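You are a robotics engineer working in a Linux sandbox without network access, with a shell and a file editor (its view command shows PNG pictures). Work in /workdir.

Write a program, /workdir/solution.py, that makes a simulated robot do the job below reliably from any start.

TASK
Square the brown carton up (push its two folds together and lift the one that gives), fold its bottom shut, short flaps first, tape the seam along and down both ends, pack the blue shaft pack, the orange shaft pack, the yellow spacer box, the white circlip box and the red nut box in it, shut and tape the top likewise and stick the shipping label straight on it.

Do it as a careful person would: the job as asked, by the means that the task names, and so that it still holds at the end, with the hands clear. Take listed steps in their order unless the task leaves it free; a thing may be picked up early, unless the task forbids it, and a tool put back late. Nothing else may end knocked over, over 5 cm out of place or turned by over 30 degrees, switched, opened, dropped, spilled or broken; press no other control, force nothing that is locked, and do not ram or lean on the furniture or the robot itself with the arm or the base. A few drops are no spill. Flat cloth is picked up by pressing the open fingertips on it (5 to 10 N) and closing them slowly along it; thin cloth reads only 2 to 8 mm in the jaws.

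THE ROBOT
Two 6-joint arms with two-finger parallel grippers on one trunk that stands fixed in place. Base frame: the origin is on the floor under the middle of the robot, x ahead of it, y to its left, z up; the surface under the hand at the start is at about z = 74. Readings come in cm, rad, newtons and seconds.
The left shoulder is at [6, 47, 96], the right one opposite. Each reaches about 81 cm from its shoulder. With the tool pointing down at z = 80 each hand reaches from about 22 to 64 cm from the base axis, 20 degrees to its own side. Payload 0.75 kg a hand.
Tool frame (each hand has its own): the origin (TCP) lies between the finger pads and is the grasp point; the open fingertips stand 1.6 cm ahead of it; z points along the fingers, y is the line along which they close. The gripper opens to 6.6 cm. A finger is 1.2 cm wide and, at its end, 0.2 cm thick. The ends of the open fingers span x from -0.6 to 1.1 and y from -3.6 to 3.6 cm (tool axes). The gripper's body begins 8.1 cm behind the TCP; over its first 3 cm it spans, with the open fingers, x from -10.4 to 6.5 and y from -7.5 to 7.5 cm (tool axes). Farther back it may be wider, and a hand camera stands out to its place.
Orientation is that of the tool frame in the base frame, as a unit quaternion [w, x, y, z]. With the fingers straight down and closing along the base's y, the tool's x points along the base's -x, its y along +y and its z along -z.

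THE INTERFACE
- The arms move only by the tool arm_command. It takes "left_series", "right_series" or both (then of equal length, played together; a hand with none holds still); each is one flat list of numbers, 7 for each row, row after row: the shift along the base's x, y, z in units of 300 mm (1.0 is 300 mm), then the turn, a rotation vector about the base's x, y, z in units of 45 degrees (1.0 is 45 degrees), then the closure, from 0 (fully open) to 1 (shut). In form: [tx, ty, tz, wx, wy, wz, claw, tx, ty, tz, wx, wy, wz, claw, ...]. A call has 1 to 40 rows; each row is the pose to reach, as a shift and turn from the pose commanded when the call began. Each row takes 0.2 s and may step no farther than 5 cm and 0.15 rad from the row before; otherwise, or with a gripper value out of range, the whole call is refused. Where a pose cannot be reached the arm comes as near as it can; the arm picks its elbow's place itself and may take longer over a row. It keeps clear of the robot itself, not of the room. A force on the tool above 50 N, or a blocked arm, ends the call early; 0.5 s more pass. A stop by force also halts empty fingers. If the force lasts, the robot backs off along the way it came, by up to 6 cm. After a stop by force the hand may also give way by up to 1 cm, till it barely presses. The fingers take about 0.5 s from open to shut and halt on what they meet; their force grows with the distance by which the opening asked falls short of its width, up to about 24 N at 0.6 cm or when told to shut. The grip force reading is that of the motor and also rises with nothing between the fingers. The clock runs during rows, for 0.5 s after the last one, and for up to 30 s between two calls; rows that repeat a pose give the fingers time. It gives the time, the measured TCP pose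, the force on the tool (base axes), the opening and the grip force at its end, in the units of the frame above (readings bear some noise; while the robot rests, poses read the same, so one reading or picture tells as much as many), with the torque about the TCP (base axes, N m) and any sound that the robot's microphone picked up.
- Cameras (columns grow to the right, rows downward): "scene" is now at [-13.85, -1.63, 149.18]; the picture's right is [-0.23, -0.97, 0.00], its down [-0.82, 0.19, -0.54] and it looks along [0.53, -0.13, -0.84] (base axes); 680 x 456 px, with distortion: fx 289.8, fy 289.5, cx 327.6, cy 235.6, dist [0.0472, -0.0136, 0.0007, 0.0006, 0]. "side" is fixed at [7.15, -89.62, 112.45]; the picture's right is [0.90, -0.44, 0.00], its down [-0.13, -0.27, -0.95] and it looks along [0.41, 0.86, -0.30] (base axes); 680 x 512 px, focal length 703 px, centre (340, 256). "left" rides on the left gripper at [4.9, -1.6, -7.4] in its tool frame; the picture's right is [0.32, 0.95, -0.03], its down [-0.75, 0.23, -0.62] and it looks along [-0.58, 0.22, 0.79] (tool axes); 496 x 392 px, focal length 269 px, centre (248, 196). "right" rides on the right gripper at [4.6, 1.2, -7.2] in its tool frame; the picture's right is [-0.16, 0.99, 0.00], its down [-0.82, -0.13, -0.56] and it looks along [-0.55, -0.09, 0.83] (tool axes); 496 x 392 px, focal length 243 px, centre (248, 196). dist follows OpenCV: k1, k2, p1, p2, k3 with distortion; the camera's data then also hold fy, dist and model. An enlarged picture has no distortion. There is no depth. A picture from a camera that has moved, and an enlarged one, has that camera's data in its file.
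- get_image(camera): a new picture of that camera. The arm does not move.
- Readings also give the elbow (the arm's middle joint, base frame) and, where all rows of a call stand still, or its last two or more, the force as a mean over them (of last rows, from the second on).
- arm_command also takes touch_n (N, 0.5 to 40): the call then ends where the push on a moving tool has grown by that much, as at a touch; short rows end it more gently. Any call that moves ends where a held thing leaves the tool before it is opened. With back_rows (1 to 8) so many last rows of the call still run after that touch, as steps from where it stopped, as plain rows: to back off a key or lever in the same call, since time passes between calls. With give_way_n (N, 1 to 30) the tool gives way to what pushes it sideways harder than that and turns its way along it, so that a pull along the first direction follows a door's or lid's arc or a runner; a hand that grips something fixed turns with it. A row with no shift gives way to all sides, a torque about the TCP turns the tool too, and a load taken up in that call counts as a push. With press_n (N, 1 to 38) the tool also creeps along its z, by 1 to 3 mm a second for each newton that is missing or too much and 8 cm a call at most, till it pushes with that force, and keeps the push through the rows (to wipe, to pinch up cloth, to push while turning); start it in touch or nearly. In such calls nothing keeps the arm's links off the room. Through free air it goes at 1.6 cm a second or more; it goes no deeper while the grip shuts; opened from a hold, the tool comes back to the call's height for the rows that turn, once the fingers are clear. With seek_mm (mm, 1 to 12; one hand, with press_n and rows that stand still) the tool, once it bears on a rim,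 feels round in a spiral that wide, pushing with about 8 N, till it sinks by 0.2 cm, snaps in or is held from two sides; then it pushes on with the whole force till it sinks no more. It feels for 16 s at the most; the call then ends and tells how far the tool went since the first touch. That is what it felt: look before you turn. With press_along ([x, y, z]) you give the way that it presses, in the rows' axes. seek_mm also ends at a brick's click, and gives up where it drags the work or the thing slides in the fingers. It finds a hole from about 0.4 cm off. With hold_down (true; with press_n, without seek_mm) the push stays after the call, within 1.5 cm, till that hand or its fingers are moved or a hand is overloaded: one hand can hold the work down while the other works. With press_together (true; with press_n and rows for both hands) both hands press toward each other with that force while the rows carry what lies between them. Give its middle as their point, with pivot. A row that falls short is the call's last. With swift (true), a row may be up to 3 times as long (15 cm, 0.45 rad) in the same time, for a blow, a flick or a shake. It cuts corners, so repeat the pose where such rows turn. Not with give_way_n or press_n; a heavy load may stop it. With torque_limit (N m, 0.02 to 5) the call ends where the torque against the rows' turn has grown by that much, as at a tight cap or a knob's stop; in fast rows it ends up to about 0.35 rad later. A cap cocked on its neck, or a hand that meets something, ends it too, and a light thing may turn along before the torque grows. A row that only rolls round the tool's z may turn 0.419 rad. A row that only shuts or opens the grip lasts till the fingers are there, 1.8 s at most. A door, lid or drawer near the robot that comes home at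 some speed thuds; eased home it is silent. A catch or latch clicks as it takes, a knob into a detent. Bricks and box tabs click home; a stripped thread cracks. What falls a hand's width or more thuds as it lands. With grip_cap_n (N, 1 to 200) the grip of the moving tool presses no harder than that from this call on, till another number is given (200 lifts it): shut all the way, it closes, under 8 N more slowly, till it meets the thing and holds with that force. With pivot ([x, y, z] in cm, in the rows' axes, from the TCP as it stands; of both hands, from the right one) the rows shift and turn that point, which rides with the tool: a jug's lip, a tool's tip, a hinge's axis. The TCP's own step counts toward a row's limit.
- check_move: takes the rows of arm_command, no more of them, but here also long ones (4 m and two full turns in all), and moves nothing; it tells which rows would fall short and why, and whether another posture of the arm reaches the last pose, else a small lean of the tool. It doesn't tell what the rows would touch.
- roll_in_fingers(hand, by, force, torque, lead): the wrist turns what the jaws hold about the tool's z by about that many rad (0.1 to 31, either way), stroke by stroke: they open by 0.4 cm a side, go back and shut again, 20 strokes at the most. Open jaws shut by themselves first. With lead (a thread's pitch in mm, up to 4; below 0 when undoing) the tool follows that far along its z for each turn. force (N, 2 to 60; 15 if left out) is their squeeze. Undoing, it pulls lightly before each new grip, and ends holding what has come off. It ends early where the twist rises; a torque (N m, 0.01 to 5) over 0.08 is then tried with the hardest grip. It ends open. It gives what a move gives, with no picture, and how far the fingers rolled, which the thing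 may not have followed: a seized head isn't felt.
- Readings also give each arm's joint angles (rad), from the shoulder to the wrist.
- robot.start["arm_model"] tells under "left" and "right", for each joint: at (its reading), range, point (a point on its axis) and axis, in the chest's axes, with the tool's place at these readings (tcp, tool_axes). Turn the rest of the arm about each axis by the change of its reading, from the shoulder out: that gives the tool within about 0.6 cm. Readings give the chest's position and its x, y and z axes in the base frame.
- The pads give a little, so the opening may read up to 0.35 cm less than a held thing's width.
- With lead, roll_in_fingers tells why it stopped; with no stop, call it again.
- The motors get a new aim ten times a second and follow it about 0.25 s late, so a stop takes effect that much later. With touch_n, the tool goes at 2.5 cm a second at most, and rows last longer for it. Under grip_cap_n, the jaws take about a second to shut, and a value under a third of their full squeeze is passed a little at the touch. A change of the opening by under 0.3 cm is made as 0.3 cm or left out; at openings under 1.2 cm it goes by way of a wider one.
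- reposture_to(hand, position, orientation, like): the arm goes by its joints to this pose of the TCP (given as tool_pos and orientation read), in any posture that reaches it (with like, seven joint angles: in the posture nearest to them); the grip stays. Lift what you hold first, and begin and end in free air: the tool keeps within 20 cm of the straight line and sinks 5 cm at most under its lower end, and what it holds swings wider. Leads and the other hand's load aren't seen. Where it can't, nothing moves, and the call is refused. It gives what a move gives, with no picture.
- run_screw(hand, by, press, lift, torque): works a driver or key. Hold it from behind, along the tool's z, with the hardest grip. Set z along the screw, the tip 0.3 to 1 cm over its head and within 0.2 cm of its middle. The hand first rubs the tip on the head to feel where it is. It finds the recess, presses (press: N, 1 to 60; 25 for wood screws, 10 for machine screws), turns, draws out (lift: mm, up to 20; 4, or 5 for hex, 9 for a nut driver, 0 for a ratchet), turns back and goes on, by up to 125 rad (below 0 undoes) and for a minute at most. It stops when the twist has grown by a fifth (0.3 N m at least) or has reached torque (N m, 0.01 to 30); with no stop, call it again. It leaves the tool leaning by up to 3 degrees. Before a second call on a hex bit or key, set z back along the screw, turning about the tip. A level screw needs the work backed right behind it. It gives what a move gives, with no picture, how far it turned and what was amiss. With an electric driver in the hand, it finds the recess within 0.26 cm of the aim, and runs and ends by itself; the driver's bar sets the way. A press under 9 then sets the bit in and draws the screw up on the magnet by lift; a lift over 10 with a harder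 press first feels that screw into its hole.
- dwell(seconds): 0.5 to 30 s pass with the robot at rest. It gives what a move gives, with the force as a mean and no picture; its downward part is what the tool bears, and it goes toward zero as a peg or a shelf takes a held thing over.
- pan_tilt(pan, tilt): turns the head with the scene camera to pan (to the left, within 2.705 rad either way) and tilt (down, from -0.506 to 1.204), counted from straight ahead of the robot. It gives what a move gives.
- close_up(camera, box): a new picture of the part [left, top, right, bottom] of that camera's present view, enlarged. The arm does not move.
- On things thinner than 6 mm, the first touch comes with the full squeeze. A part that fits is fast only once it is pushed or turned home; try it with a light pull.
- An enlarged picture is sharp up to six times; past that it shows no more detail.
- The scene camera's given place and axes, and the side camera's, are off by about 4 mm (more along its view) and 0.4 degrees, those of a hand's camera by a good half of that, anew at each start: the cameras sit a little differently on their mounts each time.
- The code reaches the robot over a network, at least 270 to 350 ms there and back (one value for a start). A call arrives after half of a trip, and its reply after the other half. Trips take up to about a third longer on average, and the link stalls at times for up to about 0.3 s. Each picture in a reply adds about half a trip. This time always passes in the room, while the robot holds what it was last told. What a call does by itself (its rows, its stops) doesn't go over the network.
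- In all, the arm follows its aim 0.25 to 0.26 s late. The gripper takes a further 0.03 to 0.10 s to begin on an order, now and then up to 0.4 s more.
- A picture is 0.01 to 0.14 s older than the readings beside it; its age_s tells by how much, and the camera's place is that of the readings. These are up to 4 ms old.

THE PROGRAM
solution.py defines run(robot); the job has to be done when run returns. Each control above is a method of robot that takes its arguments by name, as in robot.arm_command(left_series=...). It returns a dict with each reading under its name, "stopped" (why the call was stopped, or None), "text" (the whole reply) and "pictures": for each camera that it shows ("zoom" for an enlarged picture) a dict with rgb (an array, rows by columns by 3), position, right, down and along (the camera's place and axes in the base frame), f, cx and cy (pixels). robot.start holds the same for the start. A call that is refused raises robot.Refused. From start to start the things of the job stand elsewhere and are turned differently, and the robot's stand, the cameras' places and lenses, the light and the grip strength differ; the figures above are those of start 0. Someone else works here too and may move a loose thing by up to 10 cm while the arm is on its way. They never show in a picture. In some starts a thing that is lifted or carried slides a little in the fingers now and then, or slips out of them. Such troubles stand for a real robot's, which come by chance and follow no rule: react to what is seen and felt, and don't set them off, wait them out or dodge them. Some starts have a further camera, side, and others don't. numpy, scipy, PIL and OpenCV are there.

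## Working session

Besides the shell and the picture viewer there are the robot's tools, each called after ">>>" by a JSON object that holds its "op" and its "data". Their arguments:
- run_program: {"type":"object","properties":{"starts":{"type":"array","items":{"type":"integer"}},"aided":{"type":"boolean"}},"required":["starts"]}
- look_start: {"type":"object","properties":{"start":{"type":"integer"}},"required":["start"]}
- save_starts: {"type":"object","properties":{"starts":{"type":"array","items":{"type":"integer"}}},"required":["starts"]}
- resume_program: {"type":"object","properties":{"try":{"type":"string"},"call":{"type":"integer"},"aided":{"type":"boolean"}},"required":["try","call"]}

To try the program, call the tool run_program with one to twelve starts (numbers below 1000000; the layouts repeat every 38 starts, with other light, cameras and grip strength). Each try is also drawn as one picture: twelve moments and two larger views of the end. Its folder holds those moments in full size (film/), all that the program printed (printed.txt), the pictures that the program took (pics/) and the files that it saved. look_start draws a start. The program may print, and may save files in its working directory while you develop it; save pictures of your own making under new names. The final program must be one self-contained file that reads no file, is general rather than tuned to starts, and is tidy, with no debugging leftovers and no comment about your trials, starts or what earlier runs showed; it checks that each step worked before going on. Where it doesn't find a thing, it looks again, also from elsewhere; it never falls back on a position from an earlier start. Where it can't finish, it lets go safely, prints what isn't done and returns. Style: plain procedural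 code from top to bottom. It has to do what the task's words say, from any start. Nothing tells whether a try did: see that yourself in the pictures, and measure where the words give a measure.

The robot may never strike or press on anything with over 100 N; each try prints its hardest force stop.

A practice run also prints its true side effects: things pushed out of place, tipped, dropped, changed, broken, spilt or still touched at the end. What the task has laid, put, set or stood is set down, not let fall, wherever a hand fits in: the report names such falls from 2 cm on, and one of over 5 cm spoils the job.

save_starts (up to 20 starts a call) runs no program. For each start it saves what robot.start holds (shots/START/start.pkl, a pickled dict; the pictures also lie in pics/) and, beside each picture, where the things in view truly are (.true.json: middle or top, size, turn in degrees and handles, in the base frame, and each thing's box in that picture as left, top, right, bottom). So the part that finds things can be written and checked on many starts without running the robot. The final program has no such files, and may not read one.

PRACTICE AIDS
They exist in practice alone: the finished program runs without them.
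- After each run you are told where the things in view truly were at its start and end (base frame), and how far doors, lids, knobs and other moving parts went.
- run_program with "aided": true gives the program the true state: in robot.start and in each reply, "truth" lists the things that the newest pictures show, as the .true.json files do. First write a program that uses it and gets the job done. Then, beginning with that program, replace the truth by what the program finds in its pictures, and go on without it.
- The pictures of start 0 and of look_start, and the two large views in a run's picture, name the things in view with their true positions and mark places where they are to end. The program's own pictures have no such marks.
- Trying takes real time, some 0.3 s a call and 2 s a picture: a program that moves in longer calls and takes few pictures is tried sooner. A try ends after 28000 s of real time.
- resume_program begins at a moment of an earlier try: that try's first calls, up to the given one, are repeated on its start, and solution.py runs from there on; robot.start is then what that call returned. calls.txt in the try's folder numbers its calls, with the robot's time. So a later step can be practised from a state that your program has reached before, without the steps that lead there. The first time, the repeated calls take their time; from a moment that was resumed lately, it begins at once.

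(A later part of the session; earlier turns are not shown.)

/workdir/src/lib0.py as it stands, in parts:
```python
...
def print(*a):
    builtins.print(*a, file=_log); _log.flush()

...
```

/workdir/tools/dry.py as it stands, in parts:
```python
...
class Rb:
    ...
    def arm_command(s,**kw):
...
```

View /workdir/v/a.png

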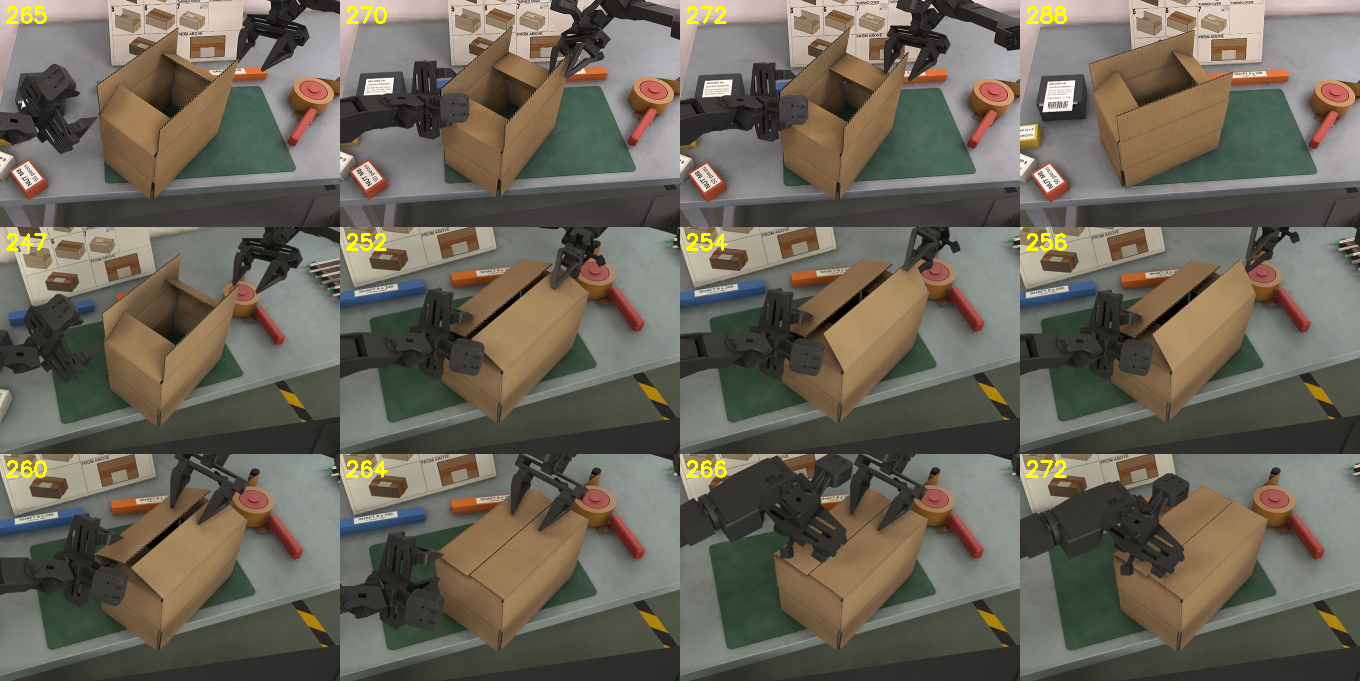

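```bash
cd /workdir && cat > exp/probe5.py <<'E'
import numpy as np
def run(robot):
    s = robot.start
    for h in ("left", "right"): print(h, *[s[f"{h}_{k}"] for k in ("tool_pos", "orientation", "joint angles", "wrist_force", "width", "finger_force")])
    print(s["stopped"])
    v = robot.get_image(camera="scene")["pictures"]["scene"]
    for h in ("left", "right"):
        robot.get_image(camera=h)
        d = np.array(s[f"{h}_tool_pos"]) - v["position"]
        x, y = v["cx"] + v["f"] * (d @ v["right"]) / (d @ v["along"]), v["cy"] + v["f"] * (d @ v["down"]) / (d @ v["along"])
        x, y = np.clip(x, 65, 610), np.clip(y, 45, 400)
        robot.close_up(camera="scene", box=[int(x - 60), int(y - 40), int(x + 60), int(y + 40)])
E
cp exp/probe5.py solution.py; cat tools/last4.py
```

```text
from PIL import Image
import glob,sys
ims=[Image.open(f).convert('RGB') for f in sorted(glob.glob(f'/workdir/runs/{sys.argv[1]}_*/pics/*.png'))][-4:]
o=Image.new('RGB',(1176,848))
for i,p in zip(ims[1:],((680,0),(680,400),(0,0))): o.paste(i,p)
o.paste(ims[0].resize((585,392)),(0,456))
o.save('/workdir/v/a.png')
```

>>> {"op": "resume_program", "data": {"try": "160_start519724", "call": 260}}

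```text
start 519724: the program ran to its end; ended at 559 s after 5 calls; force stops 0; side effects: ct carton left bottom is still touched; ct carton right bottom is still touched; picture: runs/162_start519724/film.png
truly, at the start (base frame, cm): brown carton middle [45.5, -17.2, 74.3], turned -94.0 degrees; blue shaft pack middle [63.4, -13.1, 75.3], turned -90.0 degrees; brown carton inside top [41.1, -16.9, 82.5], turned -94.0 degrees; orange shaft pack middle [63.2, -40.7, 75.3], turned -93.0 degrees; yellow spacer box middle [49.8, 1.6, 75.8], turned 168.0 degrees; white circlip box middle [47.2, 13.4, 75.7], turned 176.0 degrees; red nut box middle [34.3, 17.7, 75.7], turned 33.0 degrees; shipping label middle [57.4, 15.1, 81.5], turned -94.0 degrees; brown carton back wall middle [44.4, -33.1, 75.3], turned to 178.0 degrees (shut 90.0, open 0.0); brown carton back bottom flap middle [35.3, -32.5, 75.3], turned to 0.0 degrees (shut 90.0, open 0.0); brown carton right bottom flap middle [35.3, -38.0, 74.6], turned to -0.0 degrees (shut 90.0, open 0.0); brown carton back top flap middle [53.5, -33.8, 75.3], turned to 0.0 degrees (shut 90.0, open 0.0); brown carton front bottom flap middle [36.4, -16.6, 74.3], turned to 0.0 degrees (shut 90.0, open 0.0); brown carton left wall middle [45.9, -11.7, 75.0], turned to 2.0 degrees (shut 90.0, open 0.0); brown carton left bottom flap middle [37.2, -11.1, 75.0], turned to 0.0 degrees (shut 90.0, open 0.0); brown carton front top flap middle [54.6, -17.8, 74.3], turned to 0.0 degrees (shut 90.0, open 0.0)
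truly, at the end (base frame, cm): brown carton middle [34.0, -21.4, 87.3], turned -51.0 degrees; blue shaft pack middle [63.4, -13.1, 75.3], turned -90.0 degrees; brown carton inside top [40.3, -16.2, 91.8], turned -51.0 degrees; orange shaft pack middle [63.2, -40.7, 75.3], turned -93.0 degrees; yellow spacer box middle [49.1, 25.2, 75.7], turned -90.0 degrees; white circlip box middle [40.1, 26.0, 75.7], turned -121.0 degrees; red nut box middle [34.3, 17.7, 75.7], turned 33.0 degrees; shipping label middle [57.4, 15.1, 81.5], turned -94.0 degrees; brown carton right bottom flap middle [46.7, -23.8, 93.0], turned to 74.7 degrees (shut 90.0, open 0.0); brown carton left bottom flap middle [34.1, -8.6, 93.6], turned to 66.6 degrees (shut 90.0, open 0.0); brown carton right wall middle [49.1, -26.8, 87.3], turned to 89.1 degrees (shut 90.0, open 0.0); brown carton left wall middle [31.7, -5.7, 87.3], turned to 89.1 degrees (shut 90.0, open 0.0); brown carton back bottom flap middle [46.9, -11.1, 96.4], turned to -0.9 degrees (shut 90.0, open 0.0); brown carton front bottom flap middle [34.0, -21.4, 96.4], turned to 0.1 degrees (shut 90.0, open 0.0); brown carton back wall middle [46.8, -11.2, 87.3], turned to 90.9 degrees (shut 90.0, open 0.0); brown carton right top flap middle [49.0, -26.8, 78.6], turned to 1.4 degrees (shut 90.0, open 0.0)
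truly, parts that move: brown carton back wall turns from 90 (shut) to 0 (open) degrees: 178 at the start, 45 to 178 on the way, 90.9 at the end; brown carton back bottom flap turns from 90 (shut) to 0 (open) degrees: 0 at the start, -0.9 to 0 on the way, -0.9 at the end; brown carton right bottom flap turns from 90 (shut) to 0 (open) degrees: -0 at the start, -10.5 to 74.7 on the way, 74.7 at the end; brown carton back top flap turns from 90 (shut) to 0 (open) degrees: 0 at the start, 0 to 2 on the way, 2 at the end; brown carton front bottom flap turns from 90 (shut) to 0 (open) degrees: 0 at the start, 0 to 0.1 on the way, 0.1 at the end; brown carton left wall turns from 90 (shut) to 0 (open) degrees: 2 at the start, 2 to 135 on the way, 89.1 at the end; brown carton left bottom flap turns from 90 (shut) to 0 (open) degrees: 0 at the start, -15 to 66.6 on the way, 66.6 at the end; brown carton front top flap turns from 90 (shut) to 0 (open) degrees: 0 at the start, 0 to 1.4 on the way, 1.4 at the end
left [34.13, -9.22, 96.39] [0.386, 0.357, 0.822, -0.218] [1.168, 0.494, 0.0, 1.456, -0.604, 0.344, 0.829] [0.8, -4.3, 8.3] 5.65 0.2
right [46.41, -23.44, 95.36] [-0.185, 0.824, -0.375, -0.382] [0.23, 0.642, 0.0, 1.208, 0.768, 1.724, -2.11] [2.3, 1.9, 8.0] 5.65 0.5
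None
```

>>> {"op": "resume_program", "data": {"try": "160_start768005", "call": 646}}

```text
start 768005: the program ran to its end; ended at 1577 s after 5 calls; force stops 0; side effects: ct spacers is still touched; picture: runs/163_start768005/film.png
truly, at the start (base frame, cm): brown carton middle [41.4, -7.2, 75.1], turned -65.0 degrees; blue shaft pack middle [70.2, -19.3, 76.2], turned 103.0 degrees; brown carton inside top [37.4, -9.1, 83.3], turned -65.0 degrees; orange shaft pack middle [64.6, 9.0, 76.2], turned 129.0 degrees; yellow spacer box middle [33.1, 22.7, 76.8], turned -73.0 degrees; white circlip box middle [47.1, 17.5, 76.8], turned -128.0 degrees; red nut box middle [45.2, 27.7, 76.8], turned -94.0 degrees; shipping label middle [58.1, 30.2, 82.3], turned -57.0 degrees; brown carton left bottom flap middle [31.2, -5.9, 75.8], turned to 0.0 degrees (shut 90.0, open 0.0); brown carton left wall middle [39.1, -2.2, 75.8], turned to 2.0 degrees (shut 90.0, open 0.0); brown carton front bottom flap middle [33.1, -11.0, 75.1], turned to 0.0 degrees (shut 90.0, open 0.0); brown carton left top flap middle [47.0, 1.5, 75.8], turned to 0.0 degrees (shut 90.0, open 0.0); brown carton front top flap middle [49.7, -3.4, 75.1], turned to 0.0 degrees (shut 90.0, open 0.0); brown carton back bottom flap middle [39.9, -25.5, 76.1], turned to 0.0 degrees (shut 90.0, open 0.0); brown carton back wall middle [48.2, -21.7, 76.1], turned to 178.0 degrees (shut 90.0, open 0.0); label feeder middle [60.3, 31.6, 78.5], turned -57.0 degrees
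truly, at the end (base frame, cm): brown carton middle [43.7, -0.6, 80.3], turned -93.0 degrees; blue shaft pack middle [32.6, 0.0, 77.1], turned 88.0 degrees; brown carton inside top [35.6, -0.2, 75.8], turned -93.0 degrees; orange shaft pack middle [38.2, 0.0, 77.1], turned 86.0 degrees; yellow spacer box middle [33.0, 22.8, 81.6], turned -73.0 degrees; white circlip box middle [27.7, 32.3, 76.8], turned 91.0 degrees; red nut box middle [39.4, 39.2, 76.8], turned 0.0 degrees; shipping label middle [58.1, 30.2, 82.3], turned -57.0 degrees; brown carton left wall middle [36.2, 13.6, 80.2], turned to 90.6 degrees (shut 90.0, open 0.0); brown carton left top flap middle [36.3, 14.7, 88.8], turned to -15.4 degrees (shut 90.0, open 0.0); brown carton left bottom flap middle [36.0, 9.5, 75.5], turned to 89.7 degrees (shut 90.0, open 0.0); brown carton back wall middle [27.4, 0.4, 80.2], turned to 89.4 degrees (shut 90.0, open 0.0); brown carton back bottom flap middle [31.5, 0.2, 75.2], turned to 89.9 degrees (shut 90.0, open 0.0); brown carton back top flap middle [26.6, 0.5, 89.3], turned to -10.8 degrees (shut 90.0, open 0.0); brown carton front bottom flap middle [39.7, -0.4, 75.2], turned to 89.8 degrees (shut 90.0, open 0.0); brown carton front top flap middle [44.3, -0.6, 89.4], turned to -8.9 degrees (shut 90.0, open 0.0)
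truly, parts that move: brown carton left bottom flap turns from 90 (shut) to 0 (open) degrees: 0 at the start, -16.1 to 100.8 on the way, 89.7 at the end; brown carton left wall turns from 90 (shut) to 0 (open) degrees: 2 at the start, 2 to 98.6 on the way, 90.6 at the end; brown carton front bottom flap turns from 90 (shut) to 0 (open) degrees: 0 at the start, 0 to 90.3 on the way, 89.8 at the end; brown carton left top flap turns from 90 (shut) to 0 (open) degrees: 0 at the start, -15.4 to 0 on the way, -15.4 at the end; brown carton front top flap turns from 90 (shut) to 0 (open) degrees: 0 at the start, -9.2 to 1.3 on the way, -8.9 at the end; brown carton back bottom flap turns from 90 (shut) to 0 (open) degrees: 0 at the start, -0.1 to 90.3 on the way, 89.9 at the end; brown carton back wall turns from 90 (shut) to 0 (open) degrees: 178 at the start, 45 to 178 on the way, 89.4 at the end; brown carton back top flap turns from 90 (shut) to 0 (open) degrees: 0 at the start, -10.9 to 3.6 on the way, -10.8 at the end
left [32.96, 22.76, 81.99] [0.213, 0.568, 0.779, -0.16] [0.541, 0.194, 0.0, 2.37, 1.164, 0.384, -1.778] [1.5, -0.5, -10.8] 4.98 9.6
right [35.36, -54.62, 118.14] [0.292, 0.121, 0.948, -0.038] [-0.253, -0.508, 0.0, 1.756, -0.002, 1.295, 0.0] [5.0, -1.1, 5.9] 4.33 0.1
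None
```

```bash
cd /workdir && cat > tools/last5.py <<'E'
import cv2,glob,sys,numpy as np
rows=[]
for r in sys.argv[1:]:
    fs=sorted(glob.glob(f'/workdir/runs/{r}_*/pics/*.png'),key=lambda f:int(f.split('/')[-1].split('_')[0]))[-4:]
    rows.append(np.hstack([cv2.resize(cv2.imread(f),(400,290),interpolation=cv2.INTER_AREA) for f in fs]))
cv2.imwrite('/workdir/v/a.png',np.vstack(rows))
E
python3 tools/last5.py 162 163; cat tools/dropstat.py | head -30; cat tools/boxstat.py | head -30
```

```text
import glob,re,os,numpy as np,sys,collections
cnt=collections.Counter(); starts=collections.defaultdict(set)
for f in sorted(glob.glob('runs/*/log.txt')):
    d=os.path.dirname(f)
    try: src=open(d+'/solution.py').read()
    except: continue
    m=re.search(r'fromkeys\(BOXES, (\d+)\), GUN: 200',src)
    if not m and int(d[5:8])<112: continue
    sq=int(m.group(1)) if m else 0; cur=None
    for l in open(f):
        m=re.match(r'(\d+) (plan|aside) (\w+) \w+ (box|pack) \(?(\w+) \((\S+) (\S+) (\S+)\)',l)
        if m: cur=[d[5:],m.group(1),m.group(2),m.group(3),m.group(4),m.group(7),m.group(8)]
        if ' SHIFT' in l and cur: cur[6]='0'
        if re.match(r'\d+ (grip red tape|draw|CKPT)',l): cur=None
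        m=re.match(r'\d+ (trial|lifted) . p \[.*?\] dp \[(.*?)\].* F \[(.*?)\] w (\S+)',l)
        if m and cur:
            cur.append(m.group(3).split()[2])
            if m.group(1)=='trial': cnt[sq,cur[4],abs(int(cur[6]))>7]+=1; starts[sq].add(int(d.split('start')[1].split('_')[0]))
        if 'left the tool' in l and ' ! ' in l and cur: print(sq,*cur,l[:50].strip())
print(cnt); print({k:sorted(v) for k,v in starts.items()})
import glob,re,os,numpy as np,sys
rows=[]
for f in sorted(glob.glob('runs/*/log.txt')):
    d=os.path.dirname(f)
    try: src=open(d+'/solution.py').read()
    except: continue
    m=re.search(r'fromkeys\(BOXES, (\d+)\), GUN: 200',src)
    sq=int(m.group(1)) if m else 0
    if not m and int(d[5:8])<112: continue
    cur=None
    for l in open(f):
        m=re.match(r'(\d+) plan (\w+) \w+ box \((\w+) \((\S+) (\S+) (\S+)\)',l)
        if m: cur=dict(run=d[5:],n=m.group(1),name=m.group(2),hand=m.group(3)[0],slant=int(m.group(5)),side=int(m.group(6)),sq=sq)
        m=re.match(r'\d+ lifted . p \[.*?\] dp \[(.*?)\].* F \[(.*?)\] w (\S+)',l)
        if m and cur: cur['F']=float(m.group(2).split()[2]); cur['dz']=float(m.group(1).split()[2])
        m=re.match(r'\d+ in hand (\w+) \w+ box \[(.*?)\] (\S+) (\S+)',l)
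        if m and cur and 'F' in cur:
            v=list(map(float,m.group(2).split())); cur.update(v=v,ag=float(m.group(3)),seen=float(m.group(4))); rows.append(cur); cur=None
for sq in sorted({r['sq'] for r in rows}):
    R=[r for r in rows if r['sq']==sq]; print('squeeze',sq,len(R),'slant32:',sum(r['slant']==32 for r in R))
    for r in R:
        if (abs(r['v'][4])>4 or r['v'][2]<-0.45) and r['ag']>0.8: print('  ',r['run'],r['n'],r['name'],r['hand'],r['slant'],r['side'],'F',r['F'],r['dz'],r['v'][0],r['v'][2],r['v'][4],r['ag'])
for n in ('yellow','white','red'): print(n,np.percentile([r['F'] for r in rows if r['name']==n],[0,10,50,90,100]))
```

View /workdir/v/a.png

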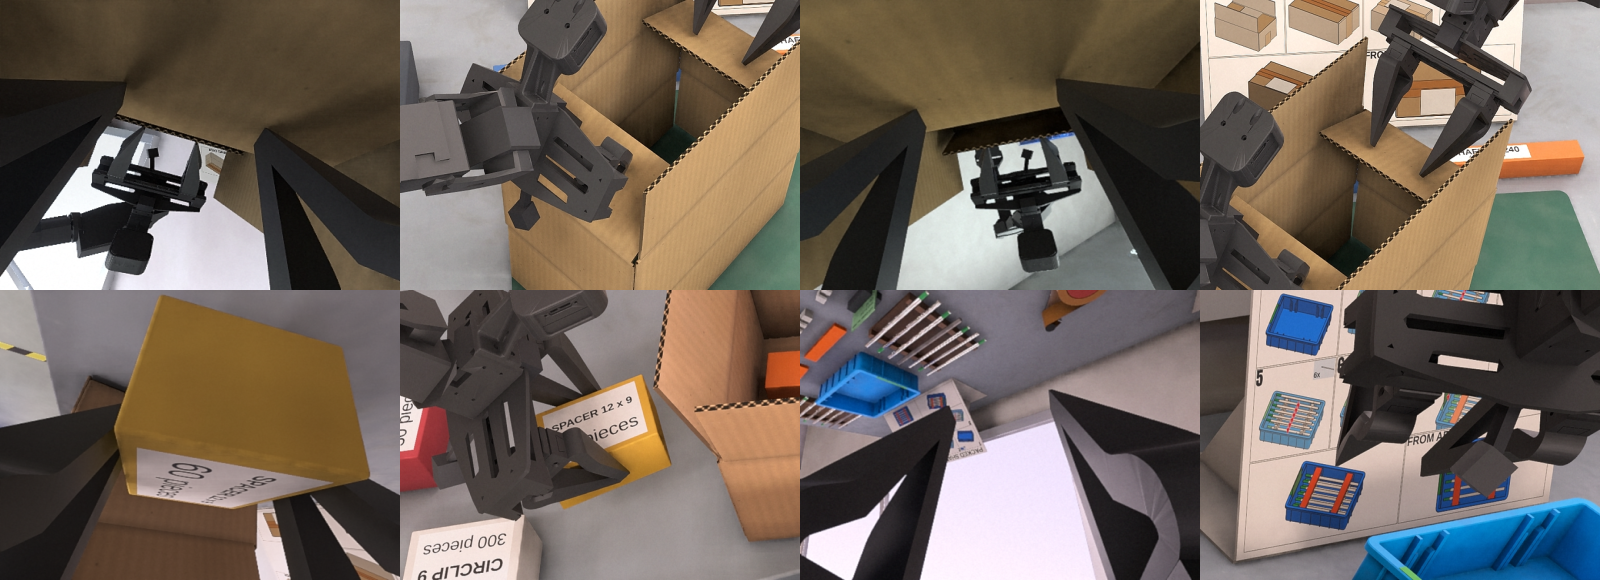

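```bash
cd /workdir && cat > exp/creep.py <<'E'
import numpy as np
def run(robot):
    def rep(tag):
        r = robot.get_image(camera="left")
        t = [t for t in r["truth"] if "yellow" in t["name"]]
        print(tag, r["clock"], r["left_wrist_force"], r["left_width"], r["left_finger_force"], t and (np.round(np.subtract(t[0]["centre"], r["left_tool_pos"]), 2), t[0]["yaw"], t[0].get("tilt")))
    rep("start")
    for k in range(2):
        robot.dwell(seconds=4); rep("dwell")
    for k in range(3):
        r = robot.arm_command(left_series=[v for i in range(1, 4) for v in (0, 0, 2.5 * i / 30, 0, 0, 0, 1)]); rep("up " + str(r["stopped"]))
    for k in range(2):
        r = robot.arm_command(left_series=[v for i in range(1, 4) for v in (0, -2.5 * i / 30, 0, 0, 0, 0, 1)]); rep("over " + str(r["stopped"]))
E
cp exp/creep.py solution.py; python3 tools/boxstat.py | tail -22; grep -h "weighed yellow" runs/1[45]*/log.txt | awk '{print $(NF-1)}' | sort -n | tr '\n' ' '
```

```text
squeeze 0 169 slant32: 55
   117_start39 538 yellow l 32 0 F -8.7 0.03 0.2 -1.38 1.0 1.0
   120_start52 512 yellow l 32 0 F -10.1 -0.48 -0.01 0.02 -18.6 0.99
   120_start67 501 red l 32 0 F -6.6 0.06 0.42 -0.57 -0.62 1.0
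   123_start74 618 yellow l 32 0 F -10.6 -0.12 0.34 -0.7 -3.15 0.93
   123_start82 507 yellow l 24 -7 F -9.7 0.34 0.06 0.05 4.7 0.98
squeeze 7 92 slant32: 33
   109_start18 558 yellow l 24 7 F -11.7 -0.18 0.32 0.02 5.49 0.99
   109_start22 477 yellow l 32 0 F -10.3 -0.3 -0.04 -0.3 -24.67 0.99
   109_start22 520 red l 32 -7 F -9.9 -0.12 0.08 -1.09 -24.15 1.0
   109_start4 506 yellow l 0 0 F -7.7 0.12 -0.02 -1.94 0.68 0.98
   110_start32 495 white l -8 0 F -7.2 0.05 0.13 -0.56 -2.83 1.0
   111_start52 585 yellow l 32 0 F -12.0 -0.47 0.6 -1.48 -50.78 1.0
   111_start66 494 yellow l 32 0 F -9.9 -0.23 0.14 -0.74 2.74 1.0
   114_start52 585 yellow l 32 0 F -12.3 -0.55 0.11 -0.54 -30.83 1.0
squeeze 12 78 slant32: 23
   096_start36 513 yellow l -8 0 F -9.3 -0.28 0.2 0.27 -4.05 1.0
   105_start4 579 white l 32 0 F -5.5 0.23 0.06 0.11 -4.39 0.82
yellow [-13.7  -11.64  -9.2   -7.2   -3.5 ]
white [-10.4   -9.3   -7.9   -6.21  -4.8 ]
red [-13.3  -11.51  -9.1   -7.59  -2.2 ]
-5.19 -4.30 -2.75 -2.57 -2.49 -2.36 -2.10 -1.86 -1.67 -1.52 -1.46 -1.38 -1.34 -1.30 -1.25 -1.11 -1.09 -0.90 -0.87 -0.83 -0.77 -0.77 -0.34 -0.32 -0.25 0.15 0.15 0.15 0.32 0.75 0.76 0.85 1.30 1.32 1.36 1.44 1.90 2.02 2.15 2.90 3.13 
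```

>>> {"op": "resume_program", "data": {"try": "160_start768005", "call": 646, "aided": true}}

```text
start 768005: the program crashed; ended at 1574 s after 1 calls; force stops 0; side effects: ct spacers is still touched; picture: runs/164_start768005/film.png
truly, at the start (base frame, cm): brown carton middle [41.4, -7.2, 75.1], turned -65.0 degrees; blue shaft pack middle [70.2, -19.3, 76.2], turned 103.0 degrees; brown carton inside top [37.4, -9.1, 83.3], turned -65.0 degrees; orange shaft pack middle [64.6, 9.0, 76.2], turned 129.0 degrees; yellow spacer box middle [33.1, 22.7, 76.8], turned -73.0 degrees; white circlip box middle [47.1, 17.5, 76.8], turned -128.0 degrees; red nut box middle [45.2, 27.7, 76.8], turned -94.0 degrees; shipping label middle [58.1, 30.2, 82.3], turned -57.0 degrees; brown carton left bottom flap middle [31.2, -5.9, 75.8], turned to 0.0 degrees (shut 90.0, open 0.0); brown carton left wall middle [39.1, -2.2, 75.8], turned to 2.0 degrees (shut 90.0, open 0.0); brown carton front bottom flap middle [33.1, -11.0, 75.1], turned to 0.0 degrees (shut 90.0, open 0.0); brown carton left top flap middle [47.0, 1.5, 75.8], turned to 0.0 degrees (shut 90.0, open 0.0); brown carton front top flap middle [49.7, -3.4, 75.1], turned to 0.0 degrees (shut 90.0, open 0.0); brown carton back bottom flap middle [39.9, -25.5, 76.1], turned to 0.0 degrees (shut 90.0, open 0.0); brown carton back wall middle [48.2, -21.7, 76.1], turned to 178.0 degrees (shut 90.0, open 0.0); label feeder middle [60.3, 31.6, 78.5], turned -57.0 degrees
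truly, at the end (base frame, cm): brown carton middle [43.7, -0.6, 80.3], turned -93.0 degrees; orange shaft pack middle [38.2, 0.0, 77.1], turned 86.0 degrees; yellow spacer box middle [33.0, 22.8, 81.6], turned -73.0 degrees; white circlip box middle [27.7, 32.3, 76.8], turned 91.0 degrees; red nut box middle [39.4, 39.2, 76.8], turned 0.0 degrees; shipping label middle [58.1, 30.2, 82.3], turned -57.0 degrees; brown carton left wall middle [36.2, 13.6, 80.2], turned to 90.6 degrees (shut 90.0, open 0.0); brown carton left top flap middle [36.3, 14.7, 88.8], turned to -15.4 degrees (shut 90.0, open 0.0); brown carton left bottom flap middle [36.0, 9.5, 75.5], turned to 89.7 degrees (shut 90.0, open 0.0); brown carton back wall middle [27.4, 0.4, 80.2], turned to 89.4 degrees (shut 90.0, open 0.0); brown carton back bottom flap middle [31.5, 0.2, 75.2], turned to 89.9 degrees (shut 90.0, open 0.0); brown carton back top flap middle [26.6, 0.5, 89.3], turned to -10.8 degrees (shut 90.0, open 0.0); brown carton front bottom flap middle [39.7, -0.4, 75.2], turned to 89.8 degrees (shut 90.0, open 0.0); brown carton front top flap middle [44.3, -0.6, 89.4], turned to -8.9 degrees (shut 90.0, open 0.0); label feeder middle [60.3, 31.6, 78.5], turned -57.0 degrees; brown carton right bottom flap middle [35.1, -9.7, 75.5], turned to 89.7 degrees (shut 90.0, open 0.0)
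truly, parts that move: brown carton left bottom flap turns from 90 (shut) to 0 (open) degrees: 0 at the start, 0 to 89.7 on the way, 89.7 at the end; brown carton left wall turns from 90 (shut) to 0 (open) degrees: 2 at the start, 2 to 90.6 on the way, 90.6 at the end; brown carton front bottom flap turns from 90 (shut) to 0 (open) degrees: 0 at the start, 0 to 89.8 on the way, 89.8 at the end; brown carton left top flap turns from 90 (shut) to 0 (open) degrees: 0 at the start, -15.4 to 0 on the way, -15.4 at the end; brown carton front top flap turns from 90 (shut) to 0 (open) degrees: 0 at the start, -8.9 to 0 on the way, -8.9 at the end; brown carton back bottom flap turns from 90 (shut) to 0 (open) degrees: 0 at the start, 0 to 89.9 on the way, 89.9 at the end; brown carton back wall turns from 90 (shut) to 0 (open) degrees: 178 at the start, 89.4 to 178 on the way, 89.4 at the end; brown carton back top flap turns from 90 (shut) to 0 (open) degrees: -10.8 at the start, -10.8 to -10.8 on the way, -10.8 at the end
Traceback (most recent call last):
  File "solution.py", line 7, in run
    rep("start")
    ~~~^^^^^^^^^
  File "solution.py", line 6, in rep
    print(tag, r["clock"], r["left_wrist_force"], r["left_width"], r["left_finger_force"], t and (np.round(np.subtract(t[0]["centre"], r["left_tool_pos"]), 2), t[0]["yaw"], t[0].get("tilt")))
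               ~^^^^^^^^^
KeyError: 'clock'
```

```bash
cd /workdir && cat > exp/creep.py <<'E'
import numpy as np
def run(robot):
    def rep(tag, r):
        t = [t for t in robot.get_image(camera="left")["truth"] if "yellow" in t["name"]]
        print(tag, r["stopped"], r["left_wrist_force"], r["left_width"], r["left_finger_force"], t and (np.round(np.subtract(t[0]["centre"], r["left_tool_pos"]), 2), t[0]["yaw"], t[0].get("tilt")))
    rep("start", robot.start)
    for k in range(5):
        rep("up", robot.arm_command(left_series=[v for i in range(1, 3) for v in (0, 0, 2.2 * i / 30, 0, 0, 0, 1)]))
    for k in range(2):
        rep("over", robot.arm_command(left_series=[v for i in range(1, 4) for v in (0, -2.5 * i / 30, 0, 0, 0, 0, 1)]))
    rep("rest", robot.dwell(seconds=4))
E
cp exp/creep.py solution.py; grep -n "def travel" -A42 prog/a_core.py | head -120
```

```text
575:def travel_to_posture(hand, goal, opening):
576-    """Goes through free air to a posture; once more if the wrist has ended the other way round."""
577-    arm = arms[hand]
578-    for _ in range(3):
579-        if np.allclose(arm["joints"], goal, atol=1e-3) and np.isclose(arm["opening"], opening):
580-            return
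581-        if not arm["exact"] and clearance(hand, arm["joints"][None], arm["opening"])[0] > 2.5:
582-            restate_command(hand)
583-        joints = free_way(hand, goal, max(opening, arm["opening"]))
584-        follow({hand: (joints, np.interp(np.arange(len(joints)), [0, min(4, len(joints) - 1)], [arm["opening"], opening]))})
585-        if not arm["exact"] or np.abs(joints_now(hand) - arm["joints"]).max() > (0.5 if arm["weight"] else 0.07):
586-            restate_command(hand)
587-
588-
589:def travel(hand, poses, slack=6.0):
590-    """Goes through free air to the first pose, in a posture from which the others can be followed."""
591-    points, axes, _ = waypoints({hand: poses + poses[-1:]}, 3.0, 10.0)[hand]
592-    travel_to_posture(hand, eased_path(hand, points, axes, None, slack)[0], poses[0][2])
593-
594-
595-def park(hand):
596-    """Takes an arm out of the scene camera's view of the table."""
597-    travel_to_posture(hand, np.array([-0.25, -0.5, 1.75, 0.0, 1.3, 0.0]), arms[hand]["opening"])
598-
599-
600-def let_go_of_load(hand):
601-    arms[hand].update({"holds": None, "load": np.zeros((0, 4)), "working point": np.zeros(3), "weight point": np.zeros(3), "weight": 0.0})
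602-
603-
604-def wake_up(robot):
605-    for table in (link, arms, world, things, solids):
606-        table.clear()
607-    link.update(robot=robot, readings={key: value for key, value in robot.start.items() if key.startswith(HANDS)})
608-    world.update({"table": 74.0, "table felt": False, "camera": np.zeros(6), "casts": {}, "packed": {}, "corner angle": 2.0,
609-                  "upper flaps": OPEN, "lower flaps": OPEN, "weights": dict(LIKELY_WEIGHTS)})
610-    for hand in HANDS:
611-        arms[hand] = {"calibration": AS_BUILT, "opening": FULL_OPENING}
612-        let_go_of_load(hand)
613-        take_stock(hand)
614-        restate_command(hand)
615-    for hand in HANDS:
616-        park(hand)
```

>>> {"op": "resume_program", "data": {"try": "160_start768005", "call": 646, "aided": true}}

```text
start 768005: the program ran to its end; ended at 1595 s after 17 calls; force stops 0; side effects: ct spacers was dropped, not set down; yellow spacer box was let fall 27 cm into its place; picture: runs/165_start768005/film.png
truly, at the start (base frame, cm): brown carton middle [41.4, -7.2, 75.1], turned -65.0 degrees; blue shaft pack middle [70.2, -19.3, 76.2], turned 103.0 degrees; brown carton inside top [37.4, -9.1, 83.3], turned -65.0 degrees; orange shaft pack middle [64.6, 9.0, 76.2], turned 129.0 degrees; yellow spacer box middle [33.1, 22.7, 76.8], turned -73.0 degrees; white circlip box middle [47.1, 17.5, 76.8], turned -128.0 degrees; red nut box middle [45.2, 27.7, 76.8], turned -94.0 degrees; shipping label middle [58.1, 30.2, 82.3], turned -57.0 degrees; brown carton left bottom flap middle [31.2, -5.9, 75.8], turned to 0.0 degrees (shut 90.0, open 0.0); brown carton left wall middle [39.1, -2.2, 75.8], turned to 2.0 degrees (shut 90.0, open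 0.0); brown carton front bottom flap middle [33.1, -11.0, 75.1], turned to 0.0 degrees (shut 90.0, open 0.0); brown carton left top flap middle [47.0, 1.5, 75.8], turned to 0.0 degrees (shut 90.0, open 0.0); brown carton front top flap middle [49.7, -3.4, 75.1], turned to 0.0 degrees (shut 90.0, open 0.0); brown carton back bottom flap middle [39.9, -25.5, 76.1], turned to 0.0 degrees (shut 90.0, open 0.0); brown carton back wall middle [48.2, -21.7, 76.1], turned to 178.0 degrees (shut 90.0, open 0.0); label feeder middle [60.3, 31.6, 78.5], turned -57.0 degrees
truly, at the end (base frame, cm): 
truly, parts that move: brown carton left bottom flap turns from 90 (shut) to 0 (open) degrees: 0 at the start, 0 to 89.7 on the way, 89.7 at the end; brown carton left wall turns from 90 (shut) to 0 (open) degrees: 2 at the start, 2 to 90.6 on the way, 90.6 at the end; brown carton front bottom flap turns from 90 (shut) to 0 (open) degrees: 0 at the start, 0 to 89.8 on the way, 89.8 at the end; brown carton left top flap turns from 90 (shut) to 0 (open) degrees: 0 at the start, -15.4 to 0 on the way, -15.4 at the end; brown carton front top flap turns from 90 (shut) to 0 (open) degrees: 0 at the start, -8.9 to 0 on the way, -8.9 at the end; brown carton back bottom flap turns from 90 (shut) to 0 (open) degrees: 0 at the start, 0 to 89.9 on the way, 89.9 at the end; brown carton back wall turns from 90 (shut) to 0 (open) degrees: 178 at the start, 89.4 to 178 on the way, 89.4 at the end; brown carton back top flap turns from 90 (shut) to 0 (open) degrees: -10.8 at the start, -10.8 to -10.8 on the way, -10.8 at the end
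start None [1.5, -0.5, -10.8] 4.98 9.6 (array([ 0.04,  0.04, -0.39]), -73.0, 0)
up None [0.2, -1.4, -11.1] 4.98 9.3 (array([-0.02,  0.04, -0.39]), -73.0, 1)
up None [1.4, -0.1, -11.2] 4.98 9.3 (array([ 0.02,  0.15, -0.39]), -73.0, 1)
up None [1.1, -0.8, -11.0] 4.98 9.4 (array([ 0.01,  0.18, -0.34]), -74.0, 1)
up None [1.9, -1.4, -11.5] 4.98 10.0 (array([-0.04,  0.14, -0.32]), -74.0, 1)
up None [1.2, -2.0, -11.2] 4.98 10.3 (array([ 0.03,  0.15, -0.35]), -74.0, 1)
over stopped in row 3 (left hand): the held thing left the tool; the commanded pose is now the measured one [0.6, 1.0, -1.1] 1.04 0.1 []
over None [-5.3, 6.5, -2.6] 0.0 12.5 []
rest None [-5.7, 8.7, -3.4] 0.0 11.4 []
```

```bash
cd /workdir && cp exp/probe5.py solution.py
```

```text
(no output)
```

>>> {"op": "resume_program", "data": {"try": "160_start519724", "call": 268}}

```text
start 519724: the program ran to its end; ended at 582 s after 5 calls; force stops 0; side effects: ct carton left bottom is still touched; ct carton back bottom is still touched; ct carton right bottom is still touched; ct carton front bottom is still touched; picture: runs/166_start519724/film.png
truly, at the start (base frame, cm): brown carton middle [45.5, -17.2, 74.3], turned -94.0 degrees; blue shaft pack middle [63.4, -13.1, 75.3], turned -90.0 degrees; brown carton inside top [41.1, -16.9, 82.5], turned -94.0 degrees; orange shaft pack middle [63.2, -40.7, 75.3], turned -93.0 degrees; yellow spacer box middle [49.8, 1.6, 75.8], turned 168.0 degrees; white circlip box middle [47.2, 13.4, 75.7], turned 176.0 degrees; red nut box middle [34.3, 17.7, 75.7], turned 33.0 degrees; shipping label middle [57.4, 15.1, 81.5], turned -94.0 degrees; brown carton back wall middle [44.4, -33.1, 75.3], turned to 178.0 degrees (shut 90.0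, open 0.0); brown carton back bottom flap middle [35.3, -32.5, 75.3], turned to 0.0 degrees (shut 90.0, open 0.0); brown carton right bottom flap middle [35.3, -38.0, 74.6], turned to -0.0 degrees (shut 90.0, open 0.0); brown carton back top flap middle [53.5, -33.8, 75.3], turned to 0.0 degrees (shut 90.0, open 0.0); brown carton front bottom flap middle [36.4, -16.6, 74.3], turned to 0.0 degrees (shut 90.0, open 0.0); brown carton left wall middle [45.9, -11.7, 75.0], turned to 2.0 degrees (shut 90.0, open 0.0); brown carton left bottom flap middle [37.2, -11.1, 75.0], turned to 0.0 degrees (shut 90.0, open 0.0); brown carton front top flap middle [54.6, -17.8, 74.3], turned to 0.0 degrees (shut 90.0, open 0.0)
truly, at the end (base frame, cm): brown carton middle [35.6, -21.7, 87.4], turned -45.0 degrees; blue shaft pack middle [63.4, -13.1, 75.3], turned -90.0 degrees; brown carton inside top [41.4, -15.9, 91.7], turned -45.0 degrees; orange shaft pack middle [63.2, -40.7, 75.3], turned -93.0 degrees; yellow spacer box middle [49.1, 25.2, 75.7], turned -90.0 degrees; white circlip box middle [40.1, 26.0, 75.7], turned -121.0 degrees; red nut box middle [34.3, 17.7, 75.7], turned 33.0 degrees; shipping label middle [57.4, 15.1, 81.5], turned -94.0 degrees; brown carton right bottom flap middle [48.5, -22.8, 92.9], turned to 75.2 degrees (shut 90.0, open 0.0); brown carton left bottom flap middle [34.7, -9.3, 92.0], turned to 90.0 degrees (shut 90.0, open 0.0); brown carton back bottom flap middle [47.2, -10.5, 96.2], turned to 5.3 degrees (shut 90.0, open 0.0); brown carton front bottom flap middle [36.2, -21.1, 96.4], turned to 10.5 degrees (shut 90.0, open 0.0); brown carton right wall middle [51.2, -25.7, 87.2], turned to 88.8 degrees (shut 90.0, open 0.0); brown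 carton left wall middle [31.8, -6.4, 87.3], turned to 88.8 degrees (shut 90.0, open 0.0); brown carton back wall middle [47.3, -10.3, 87.1], turned to 91.2 degrees (shut 90.0, open 0.0); brown carton left top flap middle [31.6, -6.4, 78.6], turned to -1.3 degrees (shut 90.0, open 0.0)
truly, parts that move: brown carton back wall turns from 90 (shut) to 0 (open) degrees: 178 at the start, 90.9 to 178 on the way, 91.2 at the end; brown carton back bottom flap turns from 90 (shut) to 0 (open) degrees: 0 at the start, -13.7 to 5.3 on the way, 5.3 at the end; brown carton right bottom flap turns from 90 (shut) to 0 (open) degrees: -0 at the start, -0 to 109.1 on the way, 75.2 at the end; brown carton back top flap turns from 90 (shut) to 0 (open) degrees: 0 at the start, 0 to 0 on the way, 0 at the end; brown carton front bottom flap turns from 90 (shut) to 0 (open) degrees: 0 at the start, -11.4 to 10.9 on the way, 10.5 at the end; brown carton left wall turns from 90 (shut) to 0 (open) degrees: 2 at the start, 2 to 89.1 on the way, 88.8 at the end; brown carton left bottom flap turns from 90 (shut) to 0 (open) degrees: 0 at the start, 0 to 102.7 on the way, 90 at the end; brown carton front top flap turns from 90 (shut) to 0 (open) degrees: 0 at the start, 0 to 0 on the way, 0 at the end
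left [39.68, -4.35, 95.61] [0.504, 0.707, 0.491, 0.062] [1.049, 0.447, 0.0, 1.655, -1.653, 0.183, 0.67] [-0.7, 1.4, 0.7] 6.59 0.2
right [43.82, -27.11, 97.05] [-0.059, -0.456, 0.725, 0.513] [0.124, 0.583, 0.0, 1.377, 0.892, 1.826, -1.068] [8.1, -1.9, 6.3] 6.53 0.1
stopped in row 19 (right hand): the arm was blocked (hand on something outside); the commanded pose is now the measured one
```

>>> {"op": "resume_program", "data": {"try": "160_start519724", "call": 267}}

```text
start 519724: the program ran to its end; ended at 578 s after 5 calls; force stops 0; side effects: ct carton left bottom is still touched; ct carton right bottom is still touched; picture: runs/167_start519724/film.png
truly, at the start (base frame, cm): brown carton middle [45.5, -17.2, 74.3], turned -94.0 degrees; blue shaft pack middle [63.4, -13.1, 75.3], turned -90.0 degrees; brown carton inside top [41.1, -16.9, 82.5], turned -94.0 degrees; orange shaft pack middle [63.2, -40.7, 75.3], turned -93.0 degrees; yellow spacer box middle [49.8, 1.6, 75.8], turned 168.0 degrees; white circlip box middle [47.2, 13.4, 75.7], turned 176.0 degrees; red nut box middle [34.3, 17.7, 75.7], turned 33.0 degrees; shipping label middle [57.4, 15.1, 81.5], turned -94.0 degrees; brown carton back wall middle [44.4, -33.1, 75.3], turned to 178.0 degrees (shut 90.0, open 0.0); brown carton back bottom flap middle [35.3, -32.5, 75.3], turned to 0.0 degrees (shut 90.0, open 0.0); brown carton right bottom flap middle [35.3, -38.0, 74.6], turned to -0.0 degrees (shut 90.0, open 0.0); brown carton back top flap middle [53.5, -33.8, 75.3], turned to 0.0 degrees (shut 90.0, open 0.0); brown carton front bottom flap middle [36.4, -16.6, 74.3], turned to 0.0 degrees (shut 90.0, open 0.0); brown carton left wall middle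 [45.9, -11.7, 75.0], turned to 2.0 degrees (shut 90.0, open 0.0); brown carton left bottom flap middle [37.2, -11.1, 75.0], turned to 0.0 degrees (shut 90.0, open 0.0); brown carton front top flap middle [54.6, -17.8, 74.3], turned to 0.0 degrees (shut 90.0, open 0.0)
truly, at the end (base frame, cm): brown carton middle [35.2, -20.8, 87.1], turned -44.0 degrees; blue shaft pack middle [63.4, -13.1, 75.3], turned -90.0 degrees; brown carton inside top [40.9, -14.9, 91.4], turned -44.0 degrees; orange shaft pack middle [63.2, -40.7, 75.3], turned -93.0 degrees; yellow spacer box middle [49.1, 25.2, 75.7], turned -90.0 degrees; white circlip box middle [40.1, 26.0, 75.7], turned -121.0 degrees; red nut box middle [34.3, 17.7, 75.7], turned 33.0 degrees; shipping label middle [57.4, 15.1, 81.5], turned -94.0 degrees; brown carton left bottom flap middle [34.2, -9.0, 93.1], turned to 69.9 degrees (shut 90.0, open 0.0); brown carton right bottom flap middle [48.9, -22.1, 92.9], turned to 72.3 degrees (shut 90.0, open 0.0); brown carton front bottom flap middle [34.7, -21.4, 96.1], turned to -12.1 degrees (shut 90.0, open 0.0); brown carton back bottom flap middle [48.5, -9.6, 95.9], turned to -14.5 degrees (shut 90.0, open 0.0); brown carton left wall middle [31.7, -6.1, 87.0], turned to 83.7 degrees (shut 90.0, open 0.0); brown carton right wall middle [51.3, -25.1, 87.0], turned to 83.7 degrees (shut 90.0, open 0.0); brown carton back wall middle [47.8, -10.3, 86.9], turned to 96.3 degrees (shut 90.0, open 0.0); brown carton left top flap middle [31.6, -6.0, 78.2], turned to -1.3 degrees (shut 90.0, open 0.0)
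truly, parts that move: brown carton back wall turns from 90 (shut) to 0 (open) degrees: 178 at the start, 90.9 to 178 on the way, 96.3 at the end; brown carton back bottom flap turns from 90 (shut) to 0 (open) degrees: 0 at the start, -14.5 to 0 on the way, -14.5 at the end; brown carton right bottom flap turns from 90 (shut) to 0 (open) degrees: -0 at the start, -0 to 109.1 on the way, 72.3 at the end; brown carton back top flap turns from 90 (shut) to 0 (open) degrees: 0 at the start, 0 to 0 on the way, 0 at the end; brown carton front bottom flap turns from 90 (shut) to 0 (open) degrees: 0 at the start, -12.1 to 0.1 on the way, -12.1 at the end; brown carton left wall turns from 90 (shut) to 0 (open) degrees: 2 at the start, 2 to 89.1 on the way, 83.7 at the end; brown carton left bottom flap turns from 90 (shut) to 0 (open) degrees: 0 at the start, 0 to 102.7 on the way, 69.9 at the end; brown carton front top flap turns from 90 (shut) to 0 (open) degrees: 0 at the start, 0 to 0 on the way, 0 at the end
left [39.11, -3.42, 94.98] [0.493, 0.448, 0.727, -0.167] [1.037, 0.426, 0.0, 1.737, -2.224, 0.176, 2.077] [-7.6, 22.9, 28.2] 6.42 0.2
right [42.45, -28.2, 95.38] [-0.171, 0.715, -0.465, -0.493] [0.099, 0.557, 0.0, 1.492, 0.881, 1.78, -2.021] [-15.3, -11.9, 34.1] 6.29 0.1
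None
```

```bash
cd /workdir && python3 tools/last5.py 167 166
```

```text
(no output)
```

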